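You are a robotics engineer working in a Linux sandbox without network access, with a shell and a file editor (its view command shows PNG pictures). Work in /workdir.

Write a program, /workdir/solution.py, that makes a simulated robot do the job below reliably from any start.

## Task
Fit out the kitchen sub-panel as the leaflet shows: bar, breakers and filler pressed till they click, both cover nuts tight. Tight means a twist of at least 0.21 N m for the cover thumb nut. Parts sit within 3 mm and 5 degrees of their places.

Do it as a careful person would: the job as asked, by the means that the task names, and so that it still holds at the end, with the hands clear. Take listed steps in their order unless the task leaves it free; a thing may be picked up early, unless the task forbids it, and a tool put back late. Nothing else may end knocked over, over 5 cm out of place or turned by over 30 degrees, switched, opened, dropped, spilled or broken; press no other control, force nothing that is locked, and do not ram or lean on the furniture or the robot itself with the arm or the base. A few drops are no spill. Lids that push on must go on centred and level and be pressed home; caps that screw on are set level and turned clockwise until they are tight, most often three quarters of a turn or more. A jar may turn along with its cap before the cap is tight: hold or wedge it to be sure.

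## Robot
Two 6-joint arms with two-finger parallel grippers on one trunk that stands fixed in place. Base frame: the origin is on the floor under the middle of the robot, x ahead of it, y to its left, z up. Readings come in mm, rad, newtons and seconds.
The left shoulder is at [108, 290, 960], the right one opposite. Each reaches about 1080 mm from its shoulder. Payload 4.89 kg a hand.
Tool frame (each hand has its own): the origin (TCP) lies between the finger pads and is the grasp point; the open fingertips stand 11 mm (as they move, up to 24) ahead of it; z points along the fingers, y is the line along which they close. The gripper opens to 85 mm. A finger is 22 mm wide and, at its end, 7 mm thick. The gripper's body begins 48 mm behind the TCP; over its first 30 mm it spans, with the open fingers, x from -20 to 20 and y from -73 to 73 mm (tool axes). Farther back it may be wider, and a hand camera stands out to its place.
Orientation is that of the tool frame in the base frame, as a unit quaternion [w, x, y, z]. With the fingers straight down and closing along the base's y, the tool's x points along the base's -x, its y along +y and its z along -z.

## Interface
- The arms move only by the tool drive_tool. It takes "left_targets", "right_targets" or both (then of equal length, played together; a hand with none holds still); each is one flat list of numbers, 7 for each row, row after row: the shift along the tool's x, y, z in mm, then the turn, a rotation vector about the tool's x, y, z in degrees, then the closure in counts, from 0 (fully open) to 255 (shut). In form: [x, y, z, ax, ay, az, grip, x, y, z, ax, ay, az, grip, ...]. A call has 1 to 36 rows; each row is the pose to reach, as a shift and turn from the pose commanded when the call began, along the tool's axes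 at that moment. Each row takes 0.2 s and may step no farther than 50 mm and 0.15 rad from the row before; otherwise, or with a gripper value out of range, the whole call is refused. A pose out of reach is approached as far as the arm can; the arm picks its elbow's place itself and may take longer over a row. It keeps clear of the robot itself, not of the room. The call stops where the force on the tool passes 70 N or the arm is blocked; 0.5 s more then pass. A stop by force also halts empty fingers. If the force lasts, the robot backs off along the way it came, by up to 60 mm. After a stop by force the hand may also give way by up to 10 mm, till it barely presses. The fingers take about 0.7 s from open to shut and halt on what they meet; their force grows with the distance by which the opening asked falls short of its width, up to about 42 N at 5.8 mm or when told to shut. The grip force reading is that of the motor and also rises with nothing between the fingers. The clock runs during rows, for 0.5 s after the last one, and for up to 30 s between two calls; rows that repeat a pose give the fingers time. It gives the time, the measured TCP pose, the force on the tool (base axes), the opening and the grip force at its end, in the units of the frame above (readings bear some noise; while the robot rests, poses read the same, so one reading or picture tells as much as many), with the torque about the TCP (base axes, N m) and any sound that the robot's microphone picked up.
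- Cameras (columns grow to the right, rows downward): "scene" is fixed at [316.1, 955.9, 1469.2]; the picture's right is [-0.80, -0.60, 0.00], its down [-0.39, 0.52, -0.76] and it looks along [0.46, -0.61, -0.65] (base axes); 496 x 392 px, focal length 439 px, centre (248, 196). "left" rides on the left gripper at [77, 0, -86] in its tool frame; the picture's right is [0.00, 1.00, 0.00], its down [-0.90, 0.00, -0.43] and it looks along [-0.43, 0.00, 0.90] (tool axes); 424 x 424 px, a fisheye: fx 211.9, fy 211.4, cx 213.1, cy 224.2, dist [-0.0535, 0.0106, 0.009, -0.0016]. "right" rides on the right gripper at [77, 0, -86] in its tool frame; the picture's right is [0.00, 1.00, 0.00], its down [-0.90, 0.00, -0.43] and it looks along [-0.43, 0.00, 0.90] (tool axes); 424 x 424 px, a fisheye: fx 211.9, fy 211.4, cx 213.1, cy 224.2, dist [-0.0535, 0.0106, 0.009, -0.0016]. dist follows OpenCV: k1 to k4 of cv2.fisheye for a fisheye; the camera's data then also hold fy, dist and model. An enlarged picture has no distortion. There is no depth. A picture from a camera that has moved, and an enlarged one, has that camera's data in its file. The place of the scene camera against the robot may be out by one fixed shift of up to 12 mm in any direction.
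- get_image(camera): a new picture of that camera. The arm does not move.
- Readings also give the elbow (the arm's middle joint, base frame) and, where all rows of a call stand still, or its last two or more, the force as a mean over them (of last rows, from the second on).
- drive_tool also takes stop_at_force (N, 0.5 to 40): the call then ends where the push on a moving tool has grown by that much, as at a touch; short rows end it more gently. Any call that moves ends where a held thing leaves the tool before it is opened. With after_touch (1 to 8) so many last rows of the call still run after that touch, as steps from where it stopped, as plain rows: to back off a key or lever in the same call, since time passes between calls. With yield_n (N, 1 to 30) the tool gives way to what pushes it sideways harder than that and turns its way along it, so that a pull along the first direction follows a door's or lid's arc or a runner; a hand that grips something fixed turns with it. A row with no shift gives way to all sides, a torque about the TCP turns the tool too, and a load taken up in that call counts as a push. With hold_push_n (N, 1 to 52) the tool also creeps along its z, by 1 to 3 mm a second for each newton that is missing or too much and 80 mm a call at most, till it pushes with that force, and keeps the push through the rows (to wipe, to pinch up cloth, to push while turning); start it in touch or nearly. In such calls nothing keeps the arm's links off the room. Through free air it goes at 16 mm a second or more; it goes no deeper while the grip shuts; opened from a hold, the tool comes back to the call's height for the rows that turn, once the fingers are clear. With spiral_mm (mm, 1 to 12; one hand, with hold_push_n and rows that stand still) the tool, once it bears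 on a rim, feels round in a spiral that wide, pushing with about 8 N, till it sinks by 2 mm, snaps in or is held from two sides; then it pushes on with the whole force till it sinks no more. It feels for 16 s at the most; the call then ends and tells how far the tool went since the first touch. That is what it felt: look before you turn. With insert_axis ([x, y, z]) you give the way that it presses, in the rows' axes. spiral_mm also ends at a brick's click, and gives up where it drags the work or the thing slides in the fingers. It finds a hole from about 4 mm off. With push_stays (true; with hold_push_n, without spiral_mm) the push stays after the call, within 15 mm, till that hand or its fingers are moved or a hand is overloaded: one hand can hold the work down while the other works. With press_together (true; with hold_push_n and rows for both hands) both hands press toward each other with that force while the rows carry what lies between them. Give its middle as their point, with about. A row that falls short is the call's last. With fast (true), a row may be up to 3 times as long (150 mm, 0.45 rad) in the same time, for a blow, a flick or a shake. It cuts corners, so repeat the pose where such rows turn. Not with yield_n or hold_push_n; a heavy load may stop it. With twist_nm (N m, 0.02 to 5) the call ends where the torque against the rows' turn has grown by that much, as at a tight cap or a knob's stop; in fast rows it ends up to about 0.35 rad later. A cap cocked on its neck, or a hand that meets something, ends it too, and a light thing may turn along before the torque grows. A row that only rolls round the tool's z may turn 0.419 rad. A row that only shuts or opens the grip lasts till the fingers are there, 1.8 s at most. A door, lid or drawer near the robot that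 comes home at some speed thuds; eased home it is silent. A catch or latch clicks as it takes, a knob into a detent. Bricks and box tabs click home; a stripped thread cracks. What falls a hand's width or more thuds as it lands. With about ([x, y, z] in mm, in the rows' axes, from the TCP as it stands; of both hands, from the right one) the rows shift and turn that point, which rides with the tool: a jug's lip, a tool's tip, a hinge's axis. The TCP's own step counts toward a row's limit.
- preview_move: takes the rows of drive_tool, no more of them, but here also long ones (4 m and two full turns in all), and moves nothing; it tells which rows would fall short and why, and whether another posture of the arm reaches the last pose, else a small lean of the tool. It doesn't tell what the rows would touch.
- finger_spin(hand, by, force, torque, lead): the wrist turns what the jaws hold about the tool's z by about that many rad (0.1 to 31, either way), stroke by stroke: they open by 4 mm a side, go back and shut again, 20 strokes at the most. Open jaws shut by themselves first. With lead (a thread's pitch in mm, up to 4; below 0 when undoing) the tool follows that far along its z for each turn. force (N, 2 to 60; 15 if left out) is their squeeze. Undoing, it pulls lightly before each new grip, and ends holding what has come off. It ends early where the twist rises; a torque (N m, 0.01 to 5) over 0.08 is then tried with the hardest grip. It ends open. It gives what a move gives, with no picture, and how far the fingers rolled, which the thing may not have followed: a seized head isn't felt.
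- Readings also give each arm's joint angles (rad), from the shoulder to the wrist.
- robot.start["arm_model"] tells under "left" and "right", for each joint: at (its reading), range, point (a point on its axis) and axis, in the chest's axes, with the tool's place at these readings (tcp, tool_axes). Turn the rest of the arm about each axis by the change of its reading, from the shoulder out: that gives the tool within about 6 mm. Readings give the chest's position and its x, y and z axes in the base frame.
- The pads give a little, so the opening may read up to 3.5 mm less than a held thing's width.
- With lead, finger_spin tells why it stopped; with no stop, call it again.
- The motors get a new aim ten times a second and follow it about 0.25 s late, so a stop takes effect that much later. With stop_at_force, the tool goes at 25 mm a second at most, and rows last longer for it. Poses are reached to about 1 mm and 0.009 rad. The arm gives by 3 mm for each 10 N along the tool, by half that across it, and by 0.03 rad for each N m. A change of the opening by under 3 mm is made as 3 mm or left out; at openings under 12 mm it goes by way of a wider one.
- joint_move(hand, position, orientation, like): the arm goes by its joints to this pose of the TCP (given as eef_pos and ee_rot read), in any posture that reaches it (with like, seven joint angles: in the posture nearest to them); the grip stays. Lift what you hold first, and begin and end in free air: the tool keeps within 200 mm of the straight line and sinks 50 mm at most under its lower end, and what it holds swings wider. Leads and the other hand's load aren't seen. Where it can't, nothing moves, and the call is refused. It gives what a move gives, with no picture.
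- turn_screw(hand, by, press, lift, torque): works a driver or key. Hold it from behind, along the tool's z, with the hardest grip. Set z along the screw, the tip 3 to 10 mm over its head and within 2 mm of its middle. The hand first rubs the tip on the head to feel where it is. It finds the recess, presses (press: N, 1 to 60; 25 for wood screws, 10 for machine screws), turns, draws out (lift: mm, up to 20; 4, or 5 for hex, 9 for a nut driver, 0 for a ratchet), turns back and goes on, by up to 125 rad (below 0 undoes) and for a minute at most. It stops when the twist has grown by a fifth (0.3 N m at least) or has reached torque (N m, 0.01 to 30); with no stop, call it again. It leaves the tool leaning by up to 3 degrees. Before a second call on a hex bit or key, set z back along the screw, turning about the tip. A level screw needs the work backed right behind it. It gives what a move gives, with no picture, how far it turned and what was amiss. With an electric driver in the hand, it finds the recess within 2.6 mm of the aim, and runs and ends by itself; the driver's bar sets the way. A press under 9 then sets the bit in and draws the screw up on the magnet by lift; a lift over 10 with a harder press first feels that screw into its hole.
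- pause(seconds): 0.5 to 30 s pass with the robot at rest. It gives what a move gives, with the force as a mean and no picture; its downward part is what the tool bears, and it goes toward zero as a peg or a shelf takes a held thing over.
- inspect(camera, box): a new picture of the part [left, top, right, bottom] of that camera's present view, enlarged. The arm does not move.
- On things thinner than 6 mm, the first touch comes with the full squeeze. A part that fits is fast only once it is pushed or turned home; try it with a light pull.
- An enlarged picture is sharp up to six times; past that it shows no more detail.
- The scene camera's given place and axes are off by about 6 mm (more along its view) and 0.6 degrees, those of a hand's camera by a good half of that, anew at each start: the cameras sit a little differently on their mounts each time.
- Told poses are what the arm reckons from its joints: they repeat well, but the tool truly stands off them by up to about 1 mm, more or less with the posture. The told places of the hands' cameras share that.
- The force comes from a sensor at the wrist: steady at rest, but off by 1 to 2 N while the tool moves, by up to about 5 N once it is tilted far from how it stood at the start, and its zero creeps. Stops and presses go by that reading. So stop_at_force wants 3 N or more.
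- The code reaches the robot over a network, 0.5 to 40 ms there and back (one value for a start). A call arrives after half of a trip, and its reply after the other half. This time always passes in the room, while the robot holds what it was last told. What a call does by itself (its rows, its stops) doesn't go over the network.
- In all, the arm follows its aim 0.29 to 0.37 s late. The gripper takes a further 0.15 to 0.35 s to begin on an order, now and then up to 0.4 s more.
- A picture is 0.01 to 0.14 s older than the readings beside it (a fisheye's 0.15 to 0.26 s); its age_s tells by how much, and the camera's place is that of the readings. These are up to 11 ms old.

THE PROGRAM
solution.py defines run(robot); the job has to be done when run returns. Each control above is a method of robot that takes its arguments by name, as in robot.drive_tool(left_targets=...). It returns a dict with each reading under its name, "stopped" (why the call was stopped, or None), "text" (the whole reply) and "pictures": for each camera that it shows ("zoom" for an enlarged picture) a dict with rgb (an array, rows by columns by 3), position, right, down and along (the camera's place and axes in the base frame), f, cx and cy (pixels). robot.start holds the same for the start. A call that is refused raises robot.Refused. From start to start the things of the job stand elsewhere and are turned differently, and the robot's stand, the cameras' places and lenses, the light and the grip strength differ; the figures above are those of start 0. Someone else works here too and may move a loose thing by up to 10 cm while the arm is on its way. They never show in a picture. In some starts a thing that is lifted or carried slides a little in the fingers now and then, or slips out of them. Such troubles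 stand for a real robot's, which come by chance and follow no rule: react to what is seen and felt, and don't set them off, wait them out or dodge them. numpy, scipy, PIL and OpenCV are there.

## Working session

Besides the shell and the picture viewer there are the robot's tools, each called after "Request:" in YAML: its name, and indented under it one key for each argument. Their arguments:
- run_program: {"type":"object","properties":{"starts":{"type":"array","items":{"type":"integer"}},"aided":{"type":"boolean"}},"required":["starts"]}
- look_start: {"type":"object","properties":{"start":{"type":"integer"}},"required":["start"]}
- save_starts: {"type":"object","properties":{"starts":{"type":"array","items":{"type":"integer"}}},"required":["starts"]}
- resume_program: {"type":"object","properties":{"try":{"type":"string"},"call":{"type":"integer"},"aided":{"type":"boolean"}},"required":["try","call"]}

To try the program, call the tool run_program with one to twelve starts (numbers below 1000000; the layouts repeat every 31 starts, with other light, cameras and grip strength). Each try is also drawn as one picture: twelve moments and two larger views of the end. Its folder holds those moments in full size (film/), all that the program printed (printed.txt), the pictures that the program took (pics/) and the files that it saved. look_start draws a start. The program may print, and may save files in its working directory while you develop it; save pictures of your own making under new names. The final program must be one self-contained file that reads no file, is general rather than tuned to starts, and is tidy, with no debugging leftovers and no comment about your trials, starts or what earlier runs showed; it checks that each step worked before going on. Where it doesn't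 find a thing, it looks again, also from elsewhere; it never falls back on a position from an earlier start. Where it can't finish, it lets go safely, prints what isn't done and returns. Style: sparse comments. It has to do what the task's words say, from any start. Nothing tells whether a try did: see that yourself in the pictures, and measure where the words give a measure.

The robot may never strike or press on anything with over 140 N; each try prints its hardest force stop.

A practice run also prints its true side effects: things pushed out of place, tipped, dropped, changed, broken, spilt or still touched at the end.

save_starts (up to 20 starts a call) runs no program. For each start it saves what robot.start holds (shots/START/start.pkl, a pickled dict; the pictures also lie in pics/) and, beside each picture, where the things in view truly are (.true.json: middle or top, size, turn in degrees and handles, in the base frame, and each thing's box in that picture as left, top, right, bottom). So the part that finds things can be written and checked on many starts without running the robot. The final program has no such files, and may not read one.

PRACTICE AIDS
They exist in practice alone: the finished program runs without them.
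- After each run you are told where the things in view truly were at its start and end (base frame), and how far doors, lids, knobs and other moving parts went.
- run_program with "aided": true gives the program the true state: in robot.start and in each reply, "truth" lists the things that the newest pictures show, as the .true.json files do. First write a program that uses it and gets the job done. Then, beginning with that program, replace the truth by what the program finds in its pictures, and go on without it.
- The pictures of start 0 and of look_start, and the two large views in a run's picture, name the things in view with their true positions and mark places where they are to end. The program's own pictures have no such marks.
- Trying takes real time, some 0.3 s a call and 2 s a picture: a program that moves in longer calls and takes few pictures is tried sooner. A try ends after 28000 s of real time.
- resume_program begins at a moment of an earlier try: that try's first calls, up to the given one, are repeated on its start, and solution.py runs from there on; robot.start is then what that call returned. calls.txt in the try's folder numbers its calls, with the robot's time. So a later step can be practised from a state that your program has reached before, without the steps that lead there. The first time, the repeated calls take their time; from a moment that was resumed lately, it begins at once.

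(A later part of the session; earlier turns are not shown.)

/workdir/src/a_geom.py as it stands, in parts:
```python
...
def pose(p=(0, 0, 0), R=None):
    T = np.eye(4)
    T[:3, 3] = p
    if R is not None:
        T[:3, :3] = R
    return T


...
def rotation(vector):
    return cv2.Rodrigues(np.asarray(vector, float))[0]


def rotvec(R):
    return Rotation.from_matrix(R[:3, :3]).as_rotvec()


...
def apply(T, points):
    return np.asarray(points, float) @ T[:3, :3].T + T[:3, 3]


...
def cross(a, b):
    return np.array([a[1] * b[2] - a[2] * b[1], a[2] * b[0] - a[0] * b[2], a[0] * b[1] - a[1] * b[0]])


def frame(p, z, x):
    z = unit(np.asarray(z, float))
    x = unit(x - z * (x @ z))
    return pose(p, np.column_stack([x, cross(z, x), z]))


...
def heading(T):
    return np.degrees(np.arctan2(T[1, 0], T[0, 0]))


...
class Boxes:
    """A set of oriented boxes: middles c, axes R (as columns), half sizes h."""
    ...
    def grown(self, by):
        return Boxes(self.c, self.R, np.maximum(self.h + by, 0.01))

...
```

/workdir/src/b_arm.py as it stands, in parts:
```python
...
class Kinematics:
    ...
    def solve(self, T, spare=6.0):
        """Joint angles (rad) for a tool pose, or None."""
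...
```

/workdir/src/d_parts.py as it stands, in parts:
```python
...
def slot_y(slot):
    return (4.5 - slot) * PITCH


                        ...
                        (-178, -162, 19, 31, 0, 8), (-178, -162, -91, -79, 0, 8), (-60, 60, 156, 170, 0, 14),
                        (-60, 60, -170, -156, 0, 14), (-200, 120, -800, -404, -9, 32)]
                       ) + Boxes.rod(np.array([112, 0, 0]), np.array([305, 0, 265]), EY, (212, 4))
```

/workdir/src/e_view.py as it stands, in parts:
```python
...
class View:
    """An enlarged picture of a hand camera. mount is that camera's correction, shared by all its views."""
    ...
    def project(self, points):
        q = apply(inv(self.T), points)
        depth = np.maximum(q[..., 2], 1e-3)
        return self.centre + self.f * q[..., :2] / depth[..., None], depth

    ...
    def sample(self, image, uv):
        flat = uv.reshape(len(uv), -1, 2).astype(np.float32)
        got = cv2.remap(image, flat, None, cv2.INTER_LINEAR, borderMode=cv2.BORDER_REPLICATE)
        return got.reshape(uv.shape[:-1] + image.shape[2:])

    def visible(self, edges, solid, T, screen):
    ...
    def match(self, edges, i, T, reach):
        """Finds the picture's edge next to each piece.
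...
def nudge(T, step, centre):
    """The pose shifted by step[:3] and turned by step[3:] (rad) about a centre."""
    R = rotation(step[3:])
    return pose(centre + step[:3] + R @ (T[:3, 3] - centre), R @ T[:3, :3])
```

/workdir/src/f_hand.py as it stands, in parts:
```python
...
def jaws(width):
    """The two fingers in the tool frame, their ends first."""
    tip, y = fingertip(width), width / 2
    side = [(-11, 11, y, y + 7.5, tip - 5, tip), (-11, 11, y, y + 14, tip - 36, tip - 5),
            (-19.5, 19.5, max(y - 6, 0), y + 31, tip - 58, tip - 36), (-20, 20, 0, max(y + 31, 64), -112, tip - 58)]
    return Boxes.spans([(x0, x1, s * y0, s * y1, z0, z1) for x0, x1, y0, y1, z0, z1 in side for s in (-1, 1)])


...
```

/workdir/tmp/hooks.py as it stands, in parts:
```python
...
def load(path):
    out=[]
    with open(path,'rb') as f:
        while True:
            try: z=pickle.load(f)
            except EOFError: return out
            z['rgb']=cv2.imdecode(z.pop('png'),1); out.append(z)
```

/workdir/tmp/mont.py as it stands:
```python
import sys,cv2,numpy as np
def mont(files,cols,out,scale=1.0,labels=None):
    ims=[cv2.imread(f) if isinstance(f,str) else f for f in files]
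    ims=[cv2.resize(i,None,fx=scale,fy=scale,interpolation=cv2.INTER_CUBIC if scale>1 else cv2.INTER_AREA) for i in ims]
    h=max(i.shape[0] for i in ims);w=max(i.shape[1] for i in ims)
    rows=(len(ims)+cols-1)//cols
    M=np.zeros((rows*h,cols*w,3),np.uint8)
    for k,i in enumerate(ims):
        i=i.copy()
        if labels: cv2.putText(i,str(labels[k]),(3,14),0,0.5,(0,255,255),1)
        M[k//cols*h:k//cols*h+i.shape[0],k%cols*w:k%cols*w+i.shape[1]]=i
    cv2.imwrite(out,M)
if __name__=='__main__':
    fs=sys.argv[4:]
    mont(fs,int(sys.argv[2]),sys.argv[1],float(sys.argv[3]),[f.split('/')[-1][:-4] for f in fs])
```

Request:
run_program:
  starts: [31,32,35,40,48,49,52,53,54,56,60,61]
  aided: true

```text
start 31: the program ran to its end; ended at 111 s after 55 calls; force stops 0; side effects: none; picture: runs/012_start31/film.png
truly, at the start (base frame, mm): sub-panel box middle [857.0, 359.0, 791.0], turned -90.0 degrees; sub-panel cover middle [812.0, 653.0, 780.0], turned 0.0 degrees; forty amp breaker middle [804.0, 5.0, 788.0], turned -90.0 degrees; ground fault breaker middle [713.0, 171.0, 766.0], turned 26.0 degrees; twenty amp breaker middle [661.0, 272.0, 788.0], turned 0.0 degrees; fifteen amp breaker middle [805.0, 80.0, 788.0], turned -90.0 degrees; ground fault breaker middle [805.0, 160.0, 788.0], turned -90.0 degrees; twenty amp breaker middle [629.0, 178.0, 766.0], turned 180.0 degrees; twenty amp breaker middle [699.0, -17.0, 788.0], turned -90.0 degrees; fifteen amp breaker middle [713.0, 44.0, 766.0], turned 46.0 degrees; neutral bar middle [684.0, 448.0, 760.0], turned -5.0 degrees; cover thumb nut middle [1009.0, 110.0, 762.0], turned 177.0 degrees; filler plate middle [693.0, 521.0, 769.0], turned -90.0 degrees; cover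 thumb nut middle [909.0, 4.0, 762.0], turned -90.0 degrees; folded orange t-shirt middle [804.0, -231.0, 774.0], turned -89.0 degrees; folded orange t-shirt middle [813.0, -229.0, 754.0], turned -91.0 degrees
truly, at the end (base frame, mm): sub-panel box middle [857.0, 359.0, 791.0], turned -90.0 degrees; sub-panel cover middle [812.0, 653.0, 780.0], turned 0.0 degrees; forty amp breaker middle [804.0, 5.0, 788.0], turned -90.0 degrees; ground fault breaker middle [713.0, 171.0, 766.0], turned 26.0 degrees; twenty amp breaker middle [661.0, 272.0, 788.0], turned 0.0 degrees; fifteen amp breaker middle [805.0, 80.0, 788.0], turned -90.0 degrees; ground fault breaker middle [805.0, 160.0, 788.0], turned -90.0 degrees; twenty amp breaker middle [629.0, 178.0, 766.0], turned 180.0 degrees; twenty amp breaker middle [699.0, -17.0, 788.0], turned -90.0 degrees; fifteen amp breaker middle [713.0, 44.0, 766.0], turned 46.0 degrees; neutral bar middle [684.0, 448.0, 760.0], turned -5.0 degrees; filler plate middle [693.0, 521.0, 769.0], turned -90.0 degrees; cover thumb nut middle [909.0, 4.0, 762.0], turned -90.0 degrees; panel layout board middle [899.0, 359.0, 755.0], turned -90.0 degrees; sub-panel leaflet middle [1063.0, 358.0, 887.0], turned -90.0 degrees
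time 110.7

start 32: the program ran to its end; ended at 107 s after 55 calls; force stops 0; side effects: none; picture: runs/012_start32/film.png
truly, at the start (base frame, mm): sub-panel box middle [844.0, 349.0, 791.0], turned -90.0 degrees; sub-panel cover middle [800.0, 642.0, 780.0], turned 0.0 degrees; forty amp breaker middle [791.0, -6.0, 788.0], turned -90.0 degrees; ground fault breaker middle [640.0, 200.0, 766.0], turned 173.0 degrees; twenty amp breaker middle [687.0, 30.0, 788.0], turned -90.0 degrees; fifteen amp breaker middle [792.0, 69.0, 788.0], turned -90.0 degrees; ground fault breaker middle [793.0, 149.0, 788.0], turned -90.0 degrees; twenty amp breaker middle [670.0, 83.0, 766.0], turned 83.0 degrees; twenty amp breaker middle [686.0, -27.0, 788.0], turned -90.0 degrees; fifteen amp breaker middle [898.0, 133.0, 788.0], turned -90.0 degrees; neutral bar middle [655.0, 367.0, 765.0], turned -59.0 degrees; cover thumb nut middle [690.0, 204.0, 762.0], turned 14.0 degrees; filler plate middle [658.0, 483.0, 766.0], turned -119.0 degrees; cover thumb nut middle [995.0, -9.0, 762.0], turned 62.0 degrees; folded orange t-shirt middle [804.0, -231.0, 774.0], turned -89.0 degrees; folded orange t-shirt middle [813.0, -229.0, 754.0], turned -91.0 degrees
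truly, at the end (base frame, mm): sub-panel box middle [844.0, 349.0, 791.0], turned -90.0 degrees; sub-panel cover middle [800.0, 642.0, 780.0], turned 0.0 degrees; forty amp breaker middle [791.0, -6.0, 788.0], turned -90.0 degrees; ground fault breaker middle [640.0, 200.0, 766.0], turned 173.0 degrees; twenty amp breaker middle [687.0, 30.0, 788.0], turned -90.0 degrees; fifteen amp breaker middle [792.0, 69.0, 788.0], turned -90.0 degrees; ground fault breaker middle [793.0, 149.0, 788.0], turned -90.0 degrees; twenty amp breaker middle [670.0, 83.0, 766.0], turned 83.0 degrees; twenty amp breaker middle [686.0, -27.0, 788.0], turned -90.0 degrees; fifteen amp breaker middle [898.0, 133.0, 788.0], turned -90.0 degrees; neutral bar middle [655.0, 367.0, 765.0], turned -59.0 degrees; cover thumb nut middle [690.0, 204.0, 762.0], turned 14.0 degrees; filler plate middle [658.0, 483.0, 766.0], turned -119.0 degrees; cover thumb nut middle [995.0, -9.0, 762.0], turned 62.0 degrees; panel layout board middle [887.0, 348.0, 755.0], turned -90.0 degrees; sub-panel leaflet middle [1050.0, 347.0, 887.0], turned -90.0 degrees
time 106.8

start 35: the program ran to its end; ended at 129 s after 57 calls; force stops 0; side effects: none; picture: runs/012_start35/film.png
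truly, at the start (base frame, mm): sub-panel box middle [854.0, 367.0, 791.0], turned -89.0 degrees; sub-panel cover middle [805.0, 659.0, 780.0], turned 1.0 degrees; forty amp breaker middle [808.0, 11.0, 788.0], turned -89.0 degrees; ground fault breaker middle [653.0, 196.0, 766.0], turned 105.0 degrees; twenty amp breaker middle [702.0, 45.0, 788.0], turned -89.0 degrees; fifteen amp breaker middle [807.0, 86.0, 788.0], turned -89.0 degrees; ground fault breaker middle [806.0, 166.0, 788.0], turned -89.0 degrees; twenty amp breaker middle [727.0, 122.0, 766.0], turned 22.0 degrees; twenty amp breaker middle [657.0, 4.0, 766.0], turned -175.0 degrees; fifteen amp breaker middle [911.0, 152.0, 788.0], turned -89.0 degrees; neutral bar middle [691.0, 326.0, 768.0], turned -40.0 degrees; cover thumb nut middle [1010.0, 31.0, 762.0], turned 8.0 degrees; filler plate middle [682.0, 494.0, 766.0], turned 131.0 degrees; cover thumb nut middle [661.0, 149.0, 762.0], turned -36.0 degrees; folded orange t-shirt middle [804.0, -231.0, 774.0], turned -89.0 degrees
truly, at the end (base frame, mm): sub-panel box middle [854.0, 367.0, 791.0], turned -89.0 degrees; sub-panel cover middle [805.0, 659.0, 780.0], turned 1.0 degrees; forty amp breaker middle [808.0, 11.0, 788.0], turned -89.0 degrees; ground fault breaker middle [653.0, 196.0, 766.0], turned 105.0 degrees; twenty amp breaker middle [702.0, 45.0, 788.0], turned -89.0 degrees; fifteen amp breaker middle [807.0, 86.0, 788.0], turned -89.0 degrees; ground fault breaker middle [806.0, 166.0, 788.0], turned -89.0 degrees; twenty amp breaker middle [727.0, 122.0, 766.0], turned 22.0 degrees; twenty amp breaker middle [657.0, 4.0, 766.0], turned -175.0 degrees; fifteen amp breaker middle [911.0, 152.0, 788.0], turned -89.0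 degrees; neutral bar middle [691.0, 326.0, 768.0], turned -40.0 degrees; cover thumb nut middle [1010.0, 31.0, 762.0], turned 8.0 degrees; filler plate middle [682.0, 494.0, 766.0], turned 131.0 degrees; cover thumb nut middle [661.0, 149.0, 762.0], turned -36.0 degrees; panel layout board middle [897.0, 367.0, 755.0], turned -89.0 degrees; sub-panel leaflet middle [1060.0, 369.0, 887.0], turned -89.0 degrees
time 128.7

start 40: the program ran to its end; ended at 130 s after 57 calls; force stops 0; side effects: none; picture: runs/012_start40/film.png
truly, at the start (base frame, mm): sub-panel box middle [846.0, 346.0, 791.0], turned -90.0 degrees; sub-panel cover middle [799.0, 639.0, 780.0], turned 0.0 degrees; forty amp breaker middle [795.0, -9.0, 788.0], turned -90.0 degrees; ground fault breaker middle [692.0, 166.0, 766.0], turned 108.0 degrees; twenty amp breaker middle [691.0, 26.0, 788.0], turned -90.0 degrees; fifteen amp breaker middle [796.0, 66.0, 788.0], turned -90.0 degrees; ground fault breaker middle [796.0, 146.0, 788.0], turned -90.0 degrees; twenty amp breaker middle [621.0, 96.0, 766.0], turned 174.0 degrees; twenty amp breaker middle [690.0, -32.0, 788.0], turned -90.0 degrees; fifteen amp breaker middle [901.0, 131.0, 788.0], turned -90.0 degrees; neutral bar middle [705.0, 409.0, 764.0], turned -107.0 degrees; cover thumb nut middle [634.0, 276.0, 762.0], turned -24.0 degrees; filler plate middle [681.0, 506.0, 769.0], turned -90.0 degrees; cover thumb nut middle [900.0, -9.0, 762.0], turned -90.0 degrees; folded orange t-shirt middle [804.0, -231.0, 774.0], turned -89.0 degrees; folded orange t-shirt middle [813.0, -229.0, 754.0], turned -91.0 degrees
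truly, at the end (base frame, mm): sub-panel box middle [846.0, 346.0, 791.0], turned -90.0 degrees; sub-panel cover middle [799.0, 639.0, 780.0], turned 0.0 degrees; forty amp breaker middle [795.0, -9.0, 788.0], turned -90.0 degrees; ground fault breaker middle [692.0, 166.0, 766.0], turned 108.0 degrees; twenty amp breaker middle [691.0, 26.0, 788.0], turned -90.0 degrees; fifteen amp breaker middle [796.0, 66.0, 788.0], turned -90.0 degrees; ground fault breaker middle [796.0, 146.0, 788.0], turned -90.0 degrees; twenty amp breaker middle [621.0, 96.0, 766.0], turned 174.0 degrees; twenty amp breaker middle [690.0, -32.0, 788.0], turned -90.0 degrees; fifteen amp breaker middle [901.0, 131.0, 788.0], turned -90.0 degrees; neutral bar middle [705.0, 409.0, 764.0], turned -107.0 degrees; cover thumb nut middle [634.0, 276.0, 762.0], turned -24.0 degrees; filler plate middle [681.0, 506.0, 769.0], turned -90.0 degrees; cover thumb nut middle [900.0, -9.0, 762.0], turned -90.0 degrees; panel layout board middle [888.0, 346.0, 755.0], turned -90.0 degrees; sub-panel leaflet middle [1051.0, 346.0, 887.0], turned -90.0 degrees
time 129.7

start 48: the program ran to its end; ended at 110 s after 55 calls; force stops 0; side effects: none; picture: runs/012_start48/film.png
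truly, at the start (base frame, mm): sub-panel box middle [857.0, 363.0, 791.0], turned -88.0 degrees; sub-panel cover middle [801.0, 654.0, 780.0], turned 2.0 degrees; forty amp breaker middle [818.0, 6.0, 788.0], turned -88.0 degrees; ground fault breaker middle [678.0, 208.0, 766.0], turned 17.0 degrees; twenty amp breaker middle [712.0, 38.0, 788.0], turned -88.0 degrees; fifteen amp breaker middle [816.0, 81.0, 788.0], turned -88.0 degrees; ground fault breaker middle [814.0, 161.0, 788.0], turned -88.0 degrees; twenty amp breaker middle [710.0, 96.0, 788.0], turned -88.0 degrees; twenty amp breaker middle [691.0, -13.0, 766.0], turned -101.0 degrees; fifteen amp breaker middle [919.0, 150.0, 788.0], turned -88.0 degrees; neutral bar middle [671.0, 408.0, 764.0], turned -95.0 degrees; cover thumb nut middle [921.0, 75.0, 762.0], turned -88.0 degrees; filler plate middle [688.0, 518.0, 769.0], turned -88.0 degrees; cover thumb nut middle [923.0, 10.0, 762.0], turned -88.0 degrees; folded orange t-shirt middle [804.0, -231.0, 774.0], turned -89.0 degrees; folded orange t-shirt middle [813.0, -229.0, 754.0], turned -91.0 degrees
truly, at the end (base frame, mm): sub-panel box middle [857.0, 363.0, 791.0], turned -88.0 degrees; sub-panel cover middle [801.0, 654.0, 780.0], turned 2.0 degrees; forty amp breaker middle [818.0, 6.0, 788.0], turned -88.0 degrees; ground fault breaker middle [678.0, 208.0, 766.0], turned 17.0 degrees; twenty amp breaker middle [712.0, 38.0, 788.0], turned -88.0 degrees; fifteen amp breaker middle [816.0, 81.0, 788.0], turned -88.0 degrees; ground fault breaker middle [814.0, 161.0, 788.0], turned -88.0 degrees; twenty amp breaker middle [710.0, 96.0, 788.0], turned -88.0 degrees; twenty amp breaker middle [691.0, -13.0, 766.0], turned -101.0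 degrees; fifteen amp breaker middle [919.0, 150.0, 788.0], turned -88.0 degrees; neutral bar middle [671.0, 408.0, 764.0], turned -95.0 degrees; cover thumb nut middle [921.0, 75.0, 762.0], turned -88.0 degrees; filler plate middle [688.0, 518.0, 769.0], turned -88.0 degrees; cover thumb nut middle [923.0, 10.0, 762.0], turned -88.0 degrees; panel layout board middle [900.0, 364.0, 755.0], turned -88.0 degrees; sub-panel leaflet middle [1063.0, 369.0, 887.0], turned -88.0 degrees
time 109.5

start 49: the program ran to its end; ended at 111 s after 55 calls; force stops 0; side effects: none; picture: runs/012_start49/film.png
truly, at the start (base frame, mm): sub-panel box middle [858.0, 361.0, 791.0], turned -89.0 degrees; sub-panel cover middle [808.0, 654.0, 780.0], turned 1.0 degrees; forty amp breaker middle [811.0, 6.0, 788.0], turned -89.0 degrees; ground fault breaker middle [681.0, 164.0, 766.0], turned 158.0 degrees; twenty amp breaker middle [706.0, 40.0, 788.0], turned -89.0 degrees; fifteen amp breaker middle [810.0, 81.0, 788.0], turned -89.0 degrees; ground fault breaker middle [810.0, 161.0, 788.0], turned -89.0 degrees; twenty amp breaker middle [705.0, 97.0, 788.0], turned -89.0 degrees; twenty amp breaker middle [706.0, -18.0, 788.0], turned -89.0 degrees; fifteen amp breaker middle [915.0, 147.0, 788.0], turned -89.0 degrees; neutral bar middle [680.0, 303.0, 765.0], turned -8.0 degrees; cover thumb nut middle [916.0, 72.0, 762.0], turned -89.0 degrees; filler plate middle [718.0, 465.0, 766.0], turned 134.0 degrees; cover thumb nut middle [916.0, 7.0, 762.0], turned -89.0 degrees; folded orange t-shirt middle [804.0, -231.0, 774.0], turned -89.0 degrees; folded orange t-shirt middle [813.0, -228.0, 754.0], turned -91.0 degrees
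truly, at the end (base frame, mm): sub-panel box middle [858.0, 361.0, 791.0], turned -89.0 degrees; sub-panel cover middle [808.0, 654.0, 780.0], turned 1.0 degrees; forty amp breaker middle [811.0, 6.0, 788.0], turned -89.0 degrees; ground fault breaker middle [681.0, 164.0, 766.0], turned 158.0 degrees; twenty amp breaker middle [706.0, 40.0, 788.0], turned -89.0 degrees; fifteen amp breaker middle [810.0, 81.0, 788.0], turned -89.0 degrees; ground fault breaker middle [810.0, 161.0, 788.0], turned -89.0 degrees; twenty amp breaker middle [705.0, 97.0, 788.0], turned -89.0 degrees; twenty amp breaker middle [706.0, -18.0, 788.0], turned -89.0 degrees; fifteen amp breaker middle [915.0, 147.0, 788.0], turned -89.0 degrees; neutral bar middle [680.0, 303.0, 765.0], turned -8.0 degrees; cover thumb nut middle [916.0, 72.0, 762.0], turned -89.0 degrees; filler plate middle [718.0, 465.0, 766.0], turned 134.0 degrees; cover thumb nut middle [916.0, 7.0, 762.0], turned -89.0 degrees; panel layout board middle [900.0, 362.0, 755.0], turned -89.0 degrees; sub-panel leaflet middle [1063.0, 363.0, 887.0], turned -89.0 degrees
time 110.9

start 52: the program ran to its end; ended at 128 s after 57 calls; force stops 0; side effects: none; picture: runs/012_start52/film.png
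truly, at the start (base frame, mm): sub-panel box middle [846.0, 346.0, 791.0], turned -90.0 degrees; sub-panel cover middle [799.0, 639.0, 780.0], turned 0.0 degrees; forty amp breaker middle [666.0, 200.0, 779.0], turned 104.0 degrees; ground fault breaker middle [624.0, 303.0, 766.0], turned 175.0 degrees; twenty amp breaker middle [653.0, 16.0, 766.0], turned 61.0 degrees; fifteen amp breaker middle [796.0, 66.0, 788.0], turned -90.0 degrees; ground fault breaker middle [796.0, 146.0, 788.0], turned -90.0 degrees; twenty amp breaker middle [701.0, 113.0, 766.0], turned 106.0 degrees; twenty amp breaker middle [690.0, -32.0, 788.0], turned -90.0 degrees; fifteen amp breaker middle [901.0, 131.0, 788.0], turned -90.0 degrees; neutral bar middle [676.0, 316.0, 772.0], turned -90.0 degrees; cover thumb nut middle [901.0, 56.0, 762.0], turned -90.0 degrees; filler plate middle [711.0, 493.0, 766.0], turned 179.0 degrees; cover thumb nut middle [900.0, -9.0, 762.0], turned -90.0 degrees; folded orange t-shirt middle [804.0, -231.0, 774.0], turned -89.0 degrees; folded orange t-shirt middle [813.0, -229.0, 754.0], turned -91.0 degrees
truly, at the end (base frame, mm): sub-panel box middle [846.0, 346.0, 791.0], turned -90.0 degrees; sub-panel cover middle [799.0, 639.0, 780.0], turned 0.0 degrees; forty amp breaker middle [666.0, 200.0, 779.0], turned 104.0 degrees; ground fault breaker middle [624.0, 303.0, 766.0], turned 175.0 degrees; twenty amp breaker middle [653.0, 16.0, 766.0], turned 61.0 degrees; fifteen amp breaker middle [796.0, 66.0, 788.0], turned -90.0 degrees; ground fault breaker middle [796.0, 146.0, 788.0], turned -90.0 degrees; twenty amp breaker middle [701.0, 113.0, 766.0], turned 106.0 degrees; twenty amp breaker middle [690.0, -32.0, 788.0], turned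 -90.0 degrees; fifteen amp breaker middle [901.0, 131.0, 788.0], turned -90.0 degrees; neutral bar middle [676.0, 316.0, 772.0], turned -90.0 degrees; cover thumb nut middle [901.0, 56.0, 762.0], turned -90.0 degrees; filler plate middle [711.0, 493.0, 766.0], turned 179.0 degrees; cover thumb nut middle [900.0, -9.0, 762.0], turned -90.0 degrees; panel layout board middle [888.0, 346.0, 755.0], turned -90.0 degrees; sub-panel leaflet middle [1051.0, 346.0, 887.0], turned -90.0 degrees
time 127.7

start 53: the program ran to its end; ended at 128 s after 57 calls; force stops 0; side effects: none; picture: runs/012_start53/film.png
truly, at the start (base frame, mm): sub-panel box middle [846.0, 346.0, 791.0], turned -90.0 degrees; sub-panel cover middle [799.0, 639.0, 780.0], turned 0.0 degrees; forty amp breaker middle [795.0, -9.0, 788.0], turned -90.0 degrees; ground fault breaker middle [648.0, 231.0, 766.0], turned -117.0 degrees; twenty amp breaker middle [691.0, 26.0, 788.0], turned -90.0 degrees; fifteen amp breaker middle [796.0, 66.0, 788.0], turned -90.0 degrees; ground fault breaker middle [998.0, 5.0, 766.0], turned 2.0 degrees; twenty amp breaker middle [691.0, 83.0, 788.0], turned -90.0 degrees; twenty amp breaker middle [690.0, -32.0, 788.0], turned -90.0 degrees; fifteen amp breaker middle [901.0, 131.0, 788.0], turned -90.0 degrees; neutral bar middle [647.0, 374.0, 760.0], turned 71.0 degrees; cover thumb nut middle [677.0, 128.0, 762.0], turned 106.0 degrees; filler plate middle [653.0, 469.0, 766.0], turned 153.0 degrees; cover thumb nut middle [606.0, 21.0, 758.0], turned -59.0 degrees; folded orange t-shirt middle [804.0, -231.0, 774.0], turned -89.0 degrees; folded orange t-shirt middle [813.0, -229.0, 754.0], turned -91.0 degrees
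truly, at the end (base frame, mm): sub-panel box middle [846.0, 346.0, 791.0], turned -90.0 degrees; sub-panel cover middle [799.0, 639.0, 780.0], turned 0.0 degrees; forty amp breaker middle [795.0, -9.0, 788.0], turned -90.0 degrees; ground fault breaker middle [648.0, 231.0, 766.0], turned -117.0 degrees; twenty amp breaker middle [691.0, 26.0, 788.0], turned -90.0 degrees; fifteen amp breaker middle [796.0, 66.0, 788.0], turned -90.0 degrees; twenty amp breaker middle [691.0, 83.0, 788.0], turned -90.0 degrees; twenty amp breaker middle [690.0, -32.0, 788.0], turned -90.0 degrees; fifteen amp breaker middle [901.0, 131.0, 788.0], turned -90.0 degrees; neutral bar middle [647.0, 374.0, 760.0], turned 71.0 degrees; cover thumb nut middle [677.0, 128.0, 762.0], turned 106.0 degrees; filler plate middle [653.0, 469.0, 766.0], turned 153.0 degrees; cover thumb nut middle [606.0, 21.0, 758.0], turned -59.0 degrees; panel layout board middle [888.0, 346.0, 755.0], turned -90.0 degrees; sub-panel leaflet middle [1051.0, 346.0, 887.0], turned -90.0 degrees
time 127.8

start 54: the program ran to its end; ended at 127 s after 57 calls; force stops 0; side effects: none; picture: runs/012_start54/film.png
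truly, at the start (base frame, mm): sub-panel box middle [846.0, 346.0, 791.0], turned -90.0 degrees; sub-panel cover middle [799.0, 639.0, 780.0], turned 0.0 degrees; forty amp breaker middle [795.0, -9.0, 788.0], turned -90.0 degrees; ground fault breaker middle [654.0, 162.0, 766.0], turned -127.0 degrees; twenty amp breaker middle [642.0, 245.0, 766.0], turned -121.0 degrees; fifteen amp breaker middle [796.0, 66.0, 788.0], turned -90.0 degrees; ground fault breaker middle [796.0, 146.0, 788.0], turned -90.0 degrees; twenty amp breaker middle [691.0, 83.0, 788.0], turned -90.0 degrees; twenty amp breaker middle [690.0, -32.0, 788.0], turned -90.0 degrees; fifteen amp breaker middle [901.0, 131.0, 788.0], turned -90.0 degrees; neutral bar middle [705.0, 314.0, 760.0], turned 83.0 degrees; cover thumb nut middle [901.0, 56.0, 762.0], turned -90.0 degrees; filler plate middle [668.0, 424.0, 766.0], turned 160.0 degrees; cover thumb nut middle [610.0, 62.0, 756.0], turned 175.0 degrees; folded orange t-shirt middle [804.0, -231.0, 774.0], turned -89.0 degrees; folded orange t-shirt middle [813.0, -229.0, 754.0], turned -91.0 degrees
truly, at the end (base frame, mm): sub-panel box middle [846.0, 346.0, 791.0], turned -90.0 degrees; sub-panel cover middle [799.0, 639.0, 780.0], turned 0.0 degrees; forty amp breaker middle [795.0, -9.0, 788.0], turned -90.0 degrees; ground fault breaker middle [654.0, 162.0, 766.0], turned -127.0 degrees; twenty amp breaker middle [642.0, 245.0, 766.0], turned -121.0 degrees; fifteen amp breaker middle [796.0, 66.0, 788.0], turned -90.0 degrees; ground fault breaker middle [796.0, 146.0, 788.0], turned -90.0 degrees; twenty amp breaker middle [691.0, 83.0, 788.0], turned -90.0 degrees; twenty amp breaker middle [690.0, -32.0, 788.0], turned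 -90.0 degrees; fifteen amp breaker middle [901.0, 131.0, 788.0], turned -90.0 degrees; neutral bar middle [705.0, 314.0, 760.0], turned 83.0 degrees; cover thumb nut middle [901.0, 56.0, 762.0], turned -90.0 degrees; filler plate middle [668.0, 424.0, 766.0], turned 160.0 degrees; cover thumb nut middle [610.0, 62.0, 756.0], turned 175.0 degrees; panel layout board middle [888.0, 346.0, 755.0], turned -90.0 degrees; sub-panel leaflet middle [1051.0, 346.0, 887.0], turned -90.0 degrees
time 127.2

start 56: the program ran to its end; ended at 126 s after 57 calls; force stops 0; side effects: none; picture: runs/012_start56/film.png
truly, at the start (base frame, mm): sub-panel box middle [846.0, 346.0, 791.0], turned -90.0 degrees; sub-panel cover middle [799.0, 639.0, 780.0], turned 0.0 degrees; forty amp breaker middle [795.0, -9.0, 788.0], turned -90.0 degrees; ground fault breaker middle [642.0, 182.0, 766.0], turned 161.0 degrees; twenty amp breaker middle [619.0, 53.0, 766.0], turned -177.0 degrees; fifteen amp breaker middle [796.0, 66.0, 788.0], turned -90.0 degrees; ground fault breaker middle [706.0, 224.0, 766.0], turned 126.0 degrees; twenty amp breaker middle [691.0, 83.0, 788.0], turned -90.0 degrees; twenty amp breaker middle [690.0, -32.0, 788.0], turned -90.0 degrees; fifteen amp breaker middle [901.0, 131.0, 788.0], turned -90.0 degrees; neutral bar middle [674.0, 305.0, 768.0], turned 14.0 degrees; cover thumb nut middle [999.0, 88.0, 762.0], turned -107.0 degrees; filler plate middle [719.0, 408.0, 766.0], turned -123.0 degrees; cover thumb nut middle [900.0, -9.0, 762.0], turned -90.0 degrees; folded orange t-shirt middle [804.0, -231.0, 774.0], turned -89.0 degrees; folded orange t-shirt middle [813.0, -229.0, 754.0], turned -91.0 degrees
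truly, at the end (base frame, mm): sub-panel box middle [846.0, 346.0, 791.0], turned -90.0 degrees; sub-panel cover middle [799.0, 639.0, 780.0], turned 0.0 degrees; forty amp breaker middle [795.0, -9.0, 788.0], turned -90.0 degrees; ground fault breaker middle [642.0, 182.0, 766.0], turned 161.0 degrees; twenty amp breaker middle [619.0, 53.0, 766.0], turned -177.0 degrees; fifteen amp breaker middle [796.0, 66.0, 788.0], turned -90.0 degrees; ground fault breaker middle [706.0, 224.0, 766.0], turned 126.0 degrees; twenty amp breaker middle [691.0, 83.0, 788.0], turned -90.0 degrees; twenty amp breaker middle [690.0, -32.0, 788.0], turned -90.0 degrees; fifteen amp breaker middle [901.0, 131.0, 788.0], turned -90.0 degrees; neutral bar middle [674.0, 305.0, 768.0], turned 14.0 degrees; cover thumb nut middle [999.0, 88.0, 762.0], turned -107.0 degrees; filler plate middle [719.0, 408.0, 766.0], turned -123.0 degrees; cover thumb nut middle [900.0, -9.0, 762.0], turned -90.0 degrees; panel layout board middle [888.0, 346.0, 755.0], turned -90.0 degrees; sub-panel leaflet middle [1051.0, 346.0, 887.0], turned -90.0 degrees
time 126.1

start 60: the program ran to its end; ended at 111 s after 55 calls; force stops 0; side effects: none; picture: runs/012_start60/film.png
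truly, at the start (base frame, mm): sub-panel box middle [852.0, 372.0, 791.0], turned -91.0 degrees; sub-panel cover middle [809.0, 666.0, 780.0], turned -1.0 degrees; forty amp breaker middle [796.0, 18.0, 788.0], turned -91.0 degrees; ground fault breaker middle [693.0, 170.0, 788.0], turned -91.0 degrees; twenty amp breaker middle [691.0, 55.0, 788.0], turned -91.0 degrees; fifteen amp breaker middle [797.0, 93.0, 788.0], turned -91.0 degrees; ground fault breaker middle [798.0, 173.0, 788.0], turned -91.0 degrees; twenty amp breaker middle [692.0, 112.0, 788.0], turned -91.0 degrees; twenty amp breaker middle [691.0, -3.0, 788.0], turned -91.0 degrees; fifteen amp breaker middle [903.0, 156.0, 788.0], turned -91.0 degrees; neutral bar middle [651.0, 378.0, 763.0], turned 66.0 degrees; cover thumb nut middle [902.0, 81.0, 762.0], turned -91.0 degrees; filler plate middle [693.0, 489.0, 766.0], turned -104.0 degrees; cover thumb nut middle [697.0, 217.0, 762.0], turned -44.0 degrees; folded orange t-shirt middle [804.0, -231.0, 774.0], turned -89.0 degrees; folded orange t-shirt middle [813.0, -229.0, 754.0], turned -91.0 degrees
truly, at the end (base frame, mm): sub-panel box middle [852.0, 372.0, 791.0], turned -91.0 degrees; sub-panel cover middle [809.0, 666.0, 780.0], turned -1.0 degrees; forty amp breaker middle [796.0, 18.0, 788.0], turned -91.0 degrees; ground fault breaker middle [693.0, 170.0, 788.0], turned -91.0 degrees; twenty amp breaker middle [691.0, 55.0, 788.0], turned -91.0 degrees; fifteen amp breaker middle [797.0, 93.0, 788.0], turned -91.0 degrees; ground fault breaker middle [798.0, 173.0, 788.0], turned -91.0 degrees; twenty amp breaker middle [692.0, 112.0, 788.0], turned -91.0 degrees; twenty amp breaker middle [691.0, -3.0, 788.0], turned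 -91.0 degrees; fifteen amp breaker middle [903.0, 156.0, 788.0], turned -91.0 degrees; neutral bar middle [651.0, 378.0, 763.0], turned 66.0 degrees; cover thumb nut middle [902.0, 81.0, 762.0], turned -91.0 degrees; filler plate middle [693.0, 489.0, 766.0], turned -104.0 degrees; cover thumb nut middle [697.0, 217.0, 762.0], turned -44.0 degrees; panel layout board middle [894.0, 372.0, 755.0], turned -91.0 degrees; sub-panel leaflet middle [1057.0, 369.0, 887.0], turned -91.0 degrees
time 110.6

start 61: the program ran to its end; ended at 129 s after 57 calls; force stops 0; side effects: none; picture: runs/012_start61/film.png
truly, at the start (base frame, mm): sub-panel box middle [854.0, 358.0, 791.0], turned -90.0 degrees; sub-panel cover middle [807.0, 651.0, 780.0], turned 0.0 degrees; forty amp breaker middle [804.0, 3.0, 788.0], turned -90.0 degrees; ground fault breaker middle [629.0, 122.0, 767.0], turned -180.0 degrees; twenty amp breaker middle [699.0, 38.0, 788.0], turned -90.0 degrees; fifteen amp breaker middle [691.0, 208.0, 766.0], turned -85.0 degrees; ground fault breaker middle [804.0, 158.0, 788.0], turned -90.0 degrees; twenty amp breaker middle [699.0, 95.0, 788.0], turned -90.0 degrees; twenty amp breaker middle [700.0, -20.0, 788.0], turned -90.0 degrees; fifteen amp breaker middle [909.0, 143.0, 788.0], turned -90.0 degrees; neutral bar middle [677.0, 346.0, 768.0], turned -60.0 degrees; cover thumb nut middle [909.0, 68.0, 762.0], turned -90.0 degrees; filler plate middle [679.0, 481.0, 766.0], turned -162.0 degrees; cover thumb nut middle [909.0, 3.0, 762.0], turned -90.0 degrees; folded orange t-shirt middle [804.0, -231.0, 774.0], turned -89.0 degrees
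truly, at the end (base frame, mm): sub-panel box middle [854.0, 358.0, 791.0], turned -90.0 degrees; sub-panel cover middle [807.0, 651.0, 780.0], turned 0.0 degrees; forty amp breaker middle [804.0, 3.0, 788.0], turned -90.0 degrees; ground fault breaker middle [629.0, 122.0, 767.0], turned -180.0 degrees; twenty amp breaker middle [699.0, 38.0, 788.0], turned -90.0 degrees; fifteen amp breaker middle [691.0, 208.0, 766.0], turned -85.0 degrees; ground fault breaker middle [804.0, 158.0, 788.0], turned -90.0 degrees; twenty amp breaker middle [699.0, 95.0, 788.0], turned -90.0 degrees; twenty amp breaker middle [700.0, -20.0, 788.0], turned -90.0 degrees; fifteen amp breaker middle [909.0, 143.0, 788.0], turned -90.0 degrees; neutral bar middle [677.0, 346.0, 768.0], turned -60.0 degrees; cover thumb nut middle [909.0, 68.0, 762.0], turned -90.0 degrees; filler plate middle [679.0, 481.0, 766.0], turned -162.0 degrees; cover thumb nut middle [909.0, 3.0, 762.0], turned -90.0 degrees; panel layout board middle [897.0, 358.0, 755.0], turned -90.0 degrees; sub-panel leaflet middle [1060.0, 358.0, 887.0], turned -90.0 degrees
time 128.5
```

```bash
cd /workdir
sed -i 's/(-200, 120, -800, -404, -9, 32)/(-280, 160, -800, -428, -9, 32)/' src/d_parts.py
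python3 - <<'E'
import sys,glob;sys.path.insert(0,'tmp')
import hooks,numpy as np
from mont import mont
ims=[];lab=[]
for d in sorted(glob.glob('runs/012_*')):
    V=hooks.load(d+'/views.pkl')
    for i in (0,9,14): ims.append(V[i]['rgb'][:,:,::-1]); lab.append(d[-2:]+' %d'%i)
mont(ims,9,'tmp/m.png',.5,lab)
E
```

```text
(no output)
```

View /workdir/tmp/m.png

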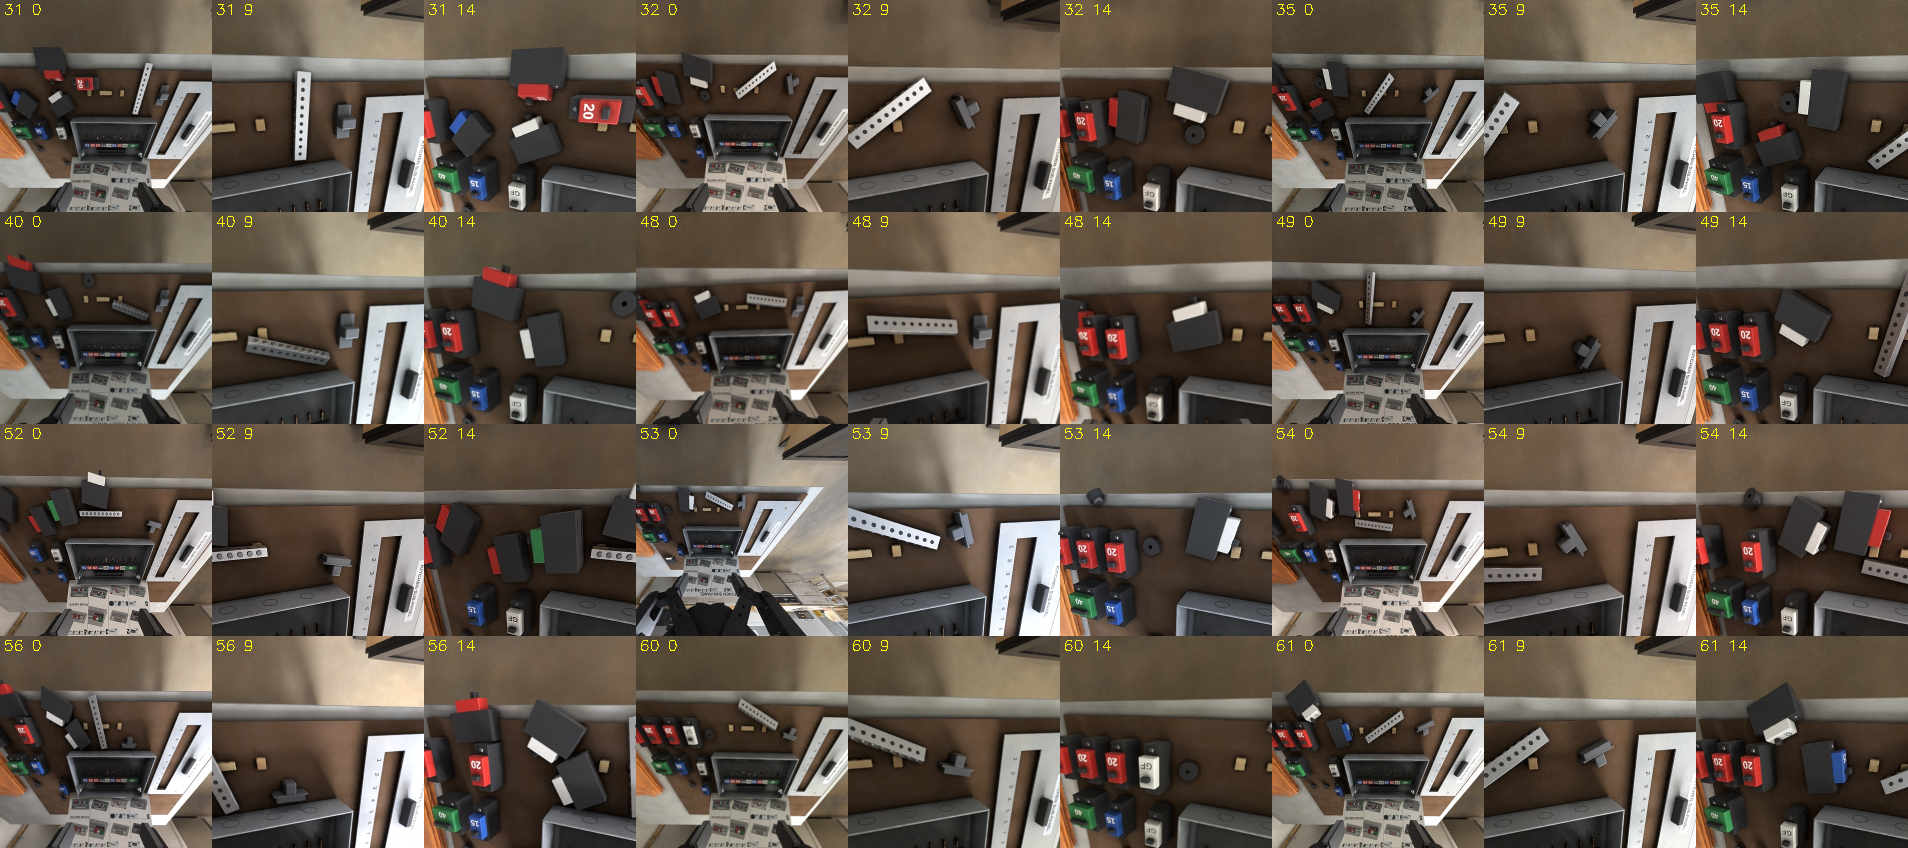

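```bash
cd /workdir; python3 - <<'E'
import sys,glob,json;sys.path.insert(0,'tmp')
import hooks,numpy as np
for d in sorted(glob.glob('runs/012_*')):
    V=hooks.load(d+'/views.pkl'); j=json.load(open(d+'/pics/000_left.json'))
    print(d[-2:],{k:j[k] for k in j if k in('f','cx','cy','fy','model')},V[0]['f'],V[0]['cx'],V[0]['rgb'].shape,V[0]['position'],V[9]['f'],len(V))
import pickle
for i in range(31):
    s=pickle.load(open(f'shots/{i}/start.pkl','rb'))['pictures']['left']; print(s['f'],s['rgb'].shape[:2],s.get('model'),end='; ')
E
```

```text
31 {'f': 211.9, 'cx': 213.1, 'cy': 224.2, 'fy': 211.4, 'model': 'fisheye'} 186.5 210.6 (424, 424, 3) [ 639.   329.3 1154.4] 402.4 27
32 {'f': 211.9, 'cx': 213.1, 'cy': 224.2, 'fy': 211.4, 'model': 'fisheye'} 185.3 213.8 (424, 424, 3) [ 638.8  330.8 1154.6] 400.7 27
35 {'f': 211.9, 'cx': 213.1, 'cy': 224.2, 'fy': 211.4, 'model': 'fisheye'} 185.8 212.1 (424, 424, 3) [ 638.5  329.9 1154.2] 402.1 27
40 {'f': 211.9, 'cx': 213.1, 'cy': 224.2, 'fy': 211.4, 'model': 'fisheye'} 186.0 211.2 (424, 424, 3) [ 637.7  329.7 1153.6] 400.5 27
48 {'f': 211.9, 'cx': 213.1, 'cy': 224.2, 'fy': 211.4, 'model': 'fisheye'} 185.4 214.0 (424, 424, 3) [ 637.9  330.9 1153.3] 398.5 27
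49 {'f': 211.9, 'cx': 213.1, 'cy': 224.2, 'fy': 211.4, 'model': 'fisheye'} 186.8 213.6 (424, 424, 3) [ 637.7  329.8 1153.7] 402.1 27
52 {'f': 211.9, 'cx': 213.1, 'cy': 224.2, 'fy': 211.4, 'model': 'fisheye'} 185.7 212.8 (424, 424, 3) [ 638.7  329.5 1154.3] 399.7 27
53 {'f': 211.9, 'cx': 213.1, 'cy': 224.2, 'fy': 211.4, 'model': 'fisheye'} 129.0 147.1 (424, 424, 3) [ 637.9  329.3 1154. ] 402.1 27
54 {'f': 211.9, 'cx': 213.1, 'cy': 224.2, 'fy': 211.4, 'model': 'fisheye'} 186.4 213.9 (424, 424, 3) [ 638.2  330.7 1154.3] 402.9 27
56 {'f': 211.9, 'cx': 213.1, 'cy': 224.2, 'fy': 211.4, 'model': 'fisheye'} 187.3 212.6 (424, 424, 3) [ 638.2  330.9 1154.7] 400.2 27
60 {'f': 211.9, 'cx': 213.1, 'cy': 224.2, 'fy': 211.4, 'model': 'fisheye'} 184.7 211.4 (424, 424, 3) [ 639.   329.5 1154.1] 399.5 27
61 {'f': 211.9, 'cx': 213.1, 'cy': 224.2, 'fy': 211.4, 'model': 'fisheye'} 185.4 210.6 (424, 424, 3) [ 639.2  329.9 1154.4] 401.2 27
211.9 (424, 424) fisheye; 211.9 (424, 424) fisheye; 211.9 (424, 424) fisheye; 211.9 (424, 424) fisheye; 211.9 (424, 424) fisheye; 211.9 (424, 424) fisheye; 211.9 (424, 424) fisheye; 211.9 (424, 424) fisheye; 211.9 (424, 424) fisheye; 211.9 (424, 424) fisheye; 211.9 (424, 424) fisheye; 211.9 (424, 424) fisheye; 211.9 (424, 424) fisheye; 211.9 (424, 424) fisheye; 211.9 (424, 424) fisheye; 211.9 (424, 424) fisheye; 211.9 (424, 424) fisheye; 211.9 (424, 424) fisheye; 211.9 (424, 424) fisheye; 211.9 (424, 424) fisheye; 211.9 (424, 424) fisheye; 211.9 (424, 424) fisheye; 211.9 (424, 424) fisheye; 211.9 (424, 424) fisheye; 211.9 (424, 424) fisheye; 211.9 (424, 424) fisheye; 211.9 (424, 424) fisheye; 211.9 (424, 424) fisheye; 211.9 (424, 424) fisheye; 211.9 (424, 424) fisheye; 211.9 (424, 424) fisheye; 
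```

```bash
cd /workdir; cat > src/g_fit.py <<'E'
from f_hand import *  #DEV
# ---------------------------------------------------------------- fitting shapes to pictures

FREE, LEVEL = (20, 20, 20, 15, 15, 15), (20, 20, 20, 0.02, 0.02, 10)


def refine(kind, T, views, screen=Boxes(), reaches=(3, 2, 1.4, 1), slack=FREE, axes=np.eye(3), calibrate=False):
    """Draws a pose onto the edges in the views. Returns it, and the share of its edges that were found.

    slack tells how far the pose may shift along and turn about the axes; calibrate also corrects the camera's mount.
    """
    give = np.kron(np.eye(4), axes) * np.r_[slack[:3], np.radians(slack[3:]), np.repeat((4, 0.01), 3)]
    size = 12 if calibrate else 6
    prior, moved = np.linalg.inv(give @ give.T)[:size, :size], np.zeros(size)
    seen, hits = [], [np.zeros(0)]
    for n, reach in enumerate((*reaches, None)):
        if n % 3 == 0:
            seen = [(v, i) for v in views for i in [v.visible(kind.edges, kind.solid, T, screen)] if len(i) > 3]
        centre, H, g = apply(T, kind.middle), prior.copy(), prior @ moved
        for view, i in seen:
            X, plane, r, w = view.match(kind.edges, i, T, reach or 1)
            pixel = norm(centre - view.T[:3, 3]) / view.f
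            if reach is None:
                hits.append((w > 0) * np.exp(-0.5 * (r / (0.3 + 0.5 * pixel)) ** 2))
                continue
            C = view.T
            J = np.hstack([plane, np.cross(X - centre, plane), -plane @ C[:3, :3],
                           -np.cross(X - C[:3, 3], plane) @ C[:3, :3]])[:, :size]
            w = w / (1 + (r / (0.5 * reach)) ** 2) ** 2 / (0.3 + pixel) ** 2
            H += J.T @ (J * w[:, None])
            g += J.T @ (w * r)
        if reach is not None:
            step = -np.linalg.solve(H, g)
            moved += step
            T = nudge(T, step[:6], centre)
            if calibrate:
                views[0].mount[:] = views[0].mount @ pose(step[6:9], rotation(step[9:]))
    hits = np.concatenate(hits)
    return T, hits.sum() / max(len(hits), 20)


def blobs(mask, least=6):
    _, _, stats, middles = cv2.connectedComponentsWithStats(mask.astype(np.uint8))
    return middles[1:][stats[1:, 4] >= least]


def vivid(image):
    """Masks of the red, green and blue pixels."""
    r, g, b = np.moveaxis(image + 6, 2, 0)
    return {RED: r > 2 * np.maximum(g, b), GREEN: g > 1.22 * np.maximum(r, b), BLUE: (b > 1.7 * r) & (b > 1.15 * g)}


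def spot_box(view):
    """The box's rough pose from the row of coloured slot labels, or None."""
    masks, eye = vivid(view.image), view.T[:3, 3]
    labels = [(KINDS[name].colour, np.array([22.5, slot_y(slot), 22.7])) for name, slot in LEAFLET]
    first, last = labels[0][1], labels[-1][1]
    patch = np.array(list(itertools.product((-7, -3, 3, 7), (-10, -5, 0, 5, 10), (0,))))
    best, found = 0.2, None
    for ends in itertools.product(blobs(masks[GREEN]), blobs(masks[BLUE])):
        rays = view.rays(np.array(ends))
        a, b = rays / -rays[:, 2:]
        drop = norm(first - last) / (norm(a - b) + 1e-9)
        if rays[:, 2].max() > -0.3 or not 650 < eye[2] - drop < 900:
            continue
        T = frame(eye + a * drop, EZ, cross(a - b, EZ)) @ pose(-first)
        shares = [view.sample(masks[colour].astype(np.float32), view.project(apply(T, p + patch))[0]).mean()
                  for colour, p in labels if colour != WHITE]
        if np.mean(shares) + min(shares) > 2 * best and min(shares) > 0.05:
            best, found = (np.mean(shares) + min(shares)) / 2, T
    return found


E
cat > tmp/t_box.py <<'E'
import sys,glob,time,pickle;sys.path.insert(0,'/workdir/src')
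from g_fit import *
import hooks
out={}
for d in sorted(glob.glob('/workdir/runs/012_*')):
    V=hooks.load(d+'/views.pkl'); mount=np.eye(4)
    views=[View(v,mount,jaws(85).at(v['T']).grown(1.5)) for v in V]
    tb=[t for t in V[1]['truth'] if t['name']=='sub-panel box'][0]
    t0=time.time();T0=spot_box(views[0])
    if T0 is None: print(d,'none'); continue
    box=KINDS['box']
    T,s0=refine(box,T0,views[:2],reaches=(8,6,4,3,2,2),slack=LEVEL)
    T,s=refine(box,T,views[1:7],reaches=(6,5,4,3,2,1.5,1,1,.8),slack=LEVEL,calibrate=True)
    c=np.array(tb['centre'])-[0,0,37]
    print(d[-2:],(T0[:3,3]-c).round(1),(T[:3,3]-c).round(1),'%.2f'%(heading(T)-tb['yaw']-90),'%.2f %.2f'%(s0,s),mount[:3,3].round(1),np.degrees(rotvec(mount)).round(2),'%.1fs'%(time.time()-t0),
      [ '%.2f'%norm((refine(box,T,[v],reaches=(1,1),slack=(5,5,.01,.02,.02,5))[0]-T)[:3,3]) for v in views[1:7]])
    out[d]=(T,mount)
pickle.dump(out,open('/workdir/tmp/box12.pkl','wb'))
E
python3 tmp/t_box.py
```

```text
/workdir/runs/012_start31 none
/workdir/runs/012_start32 none
/workdir/runs/012_start35 none
/workdir/runs/012_start40 none
/workdir/runs/012_start48 none
/workdir/runs/012_start49 none
/workdir/runs/012_start52 none
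/workdir/runs/012_start53 none
/workdir/runs/012_start54 none
/workdir/runs/012_start56 none
/workdir/runs/012_start60 none
/workdir/runs/012_start61 none
```

```bash
cd /workdir; cat > tmp/t1.py <<'E'
import sys,glob,time,pickle;sys.path.insert(0,'/workdir/src')
from g_fit import *
import hooks
from mont import mont
ims=[]
for d in sorted(glob.glob('/workdir/runs/012_*'))[3:9]:
    V=hooks.load(d+'/views.pkl'); v=View(V[0],np.eye(4))
    tb=[t for t in V[1]['truth'] if t['name']=='sub-panel box'][0]
    u=v.project(np.array(tb['centre'])+[22,0,-14])[0].astype(int)
    c=np.s_[u[1]-25:u[1]+25,u[0]-70:u[0]+70]
    m=vivid(v.image)
    ims+=[V[0]['rgb'][c][:,:,::-1],(np.dstack([m[BLUE],m[GREEN],m[RED]])*255).astype(np.uint8)[c]]
mont(ims,4,'/workdir/tmp/m.png',3)
E
python3 tmp/t1.py
```

```text
(no output)
```

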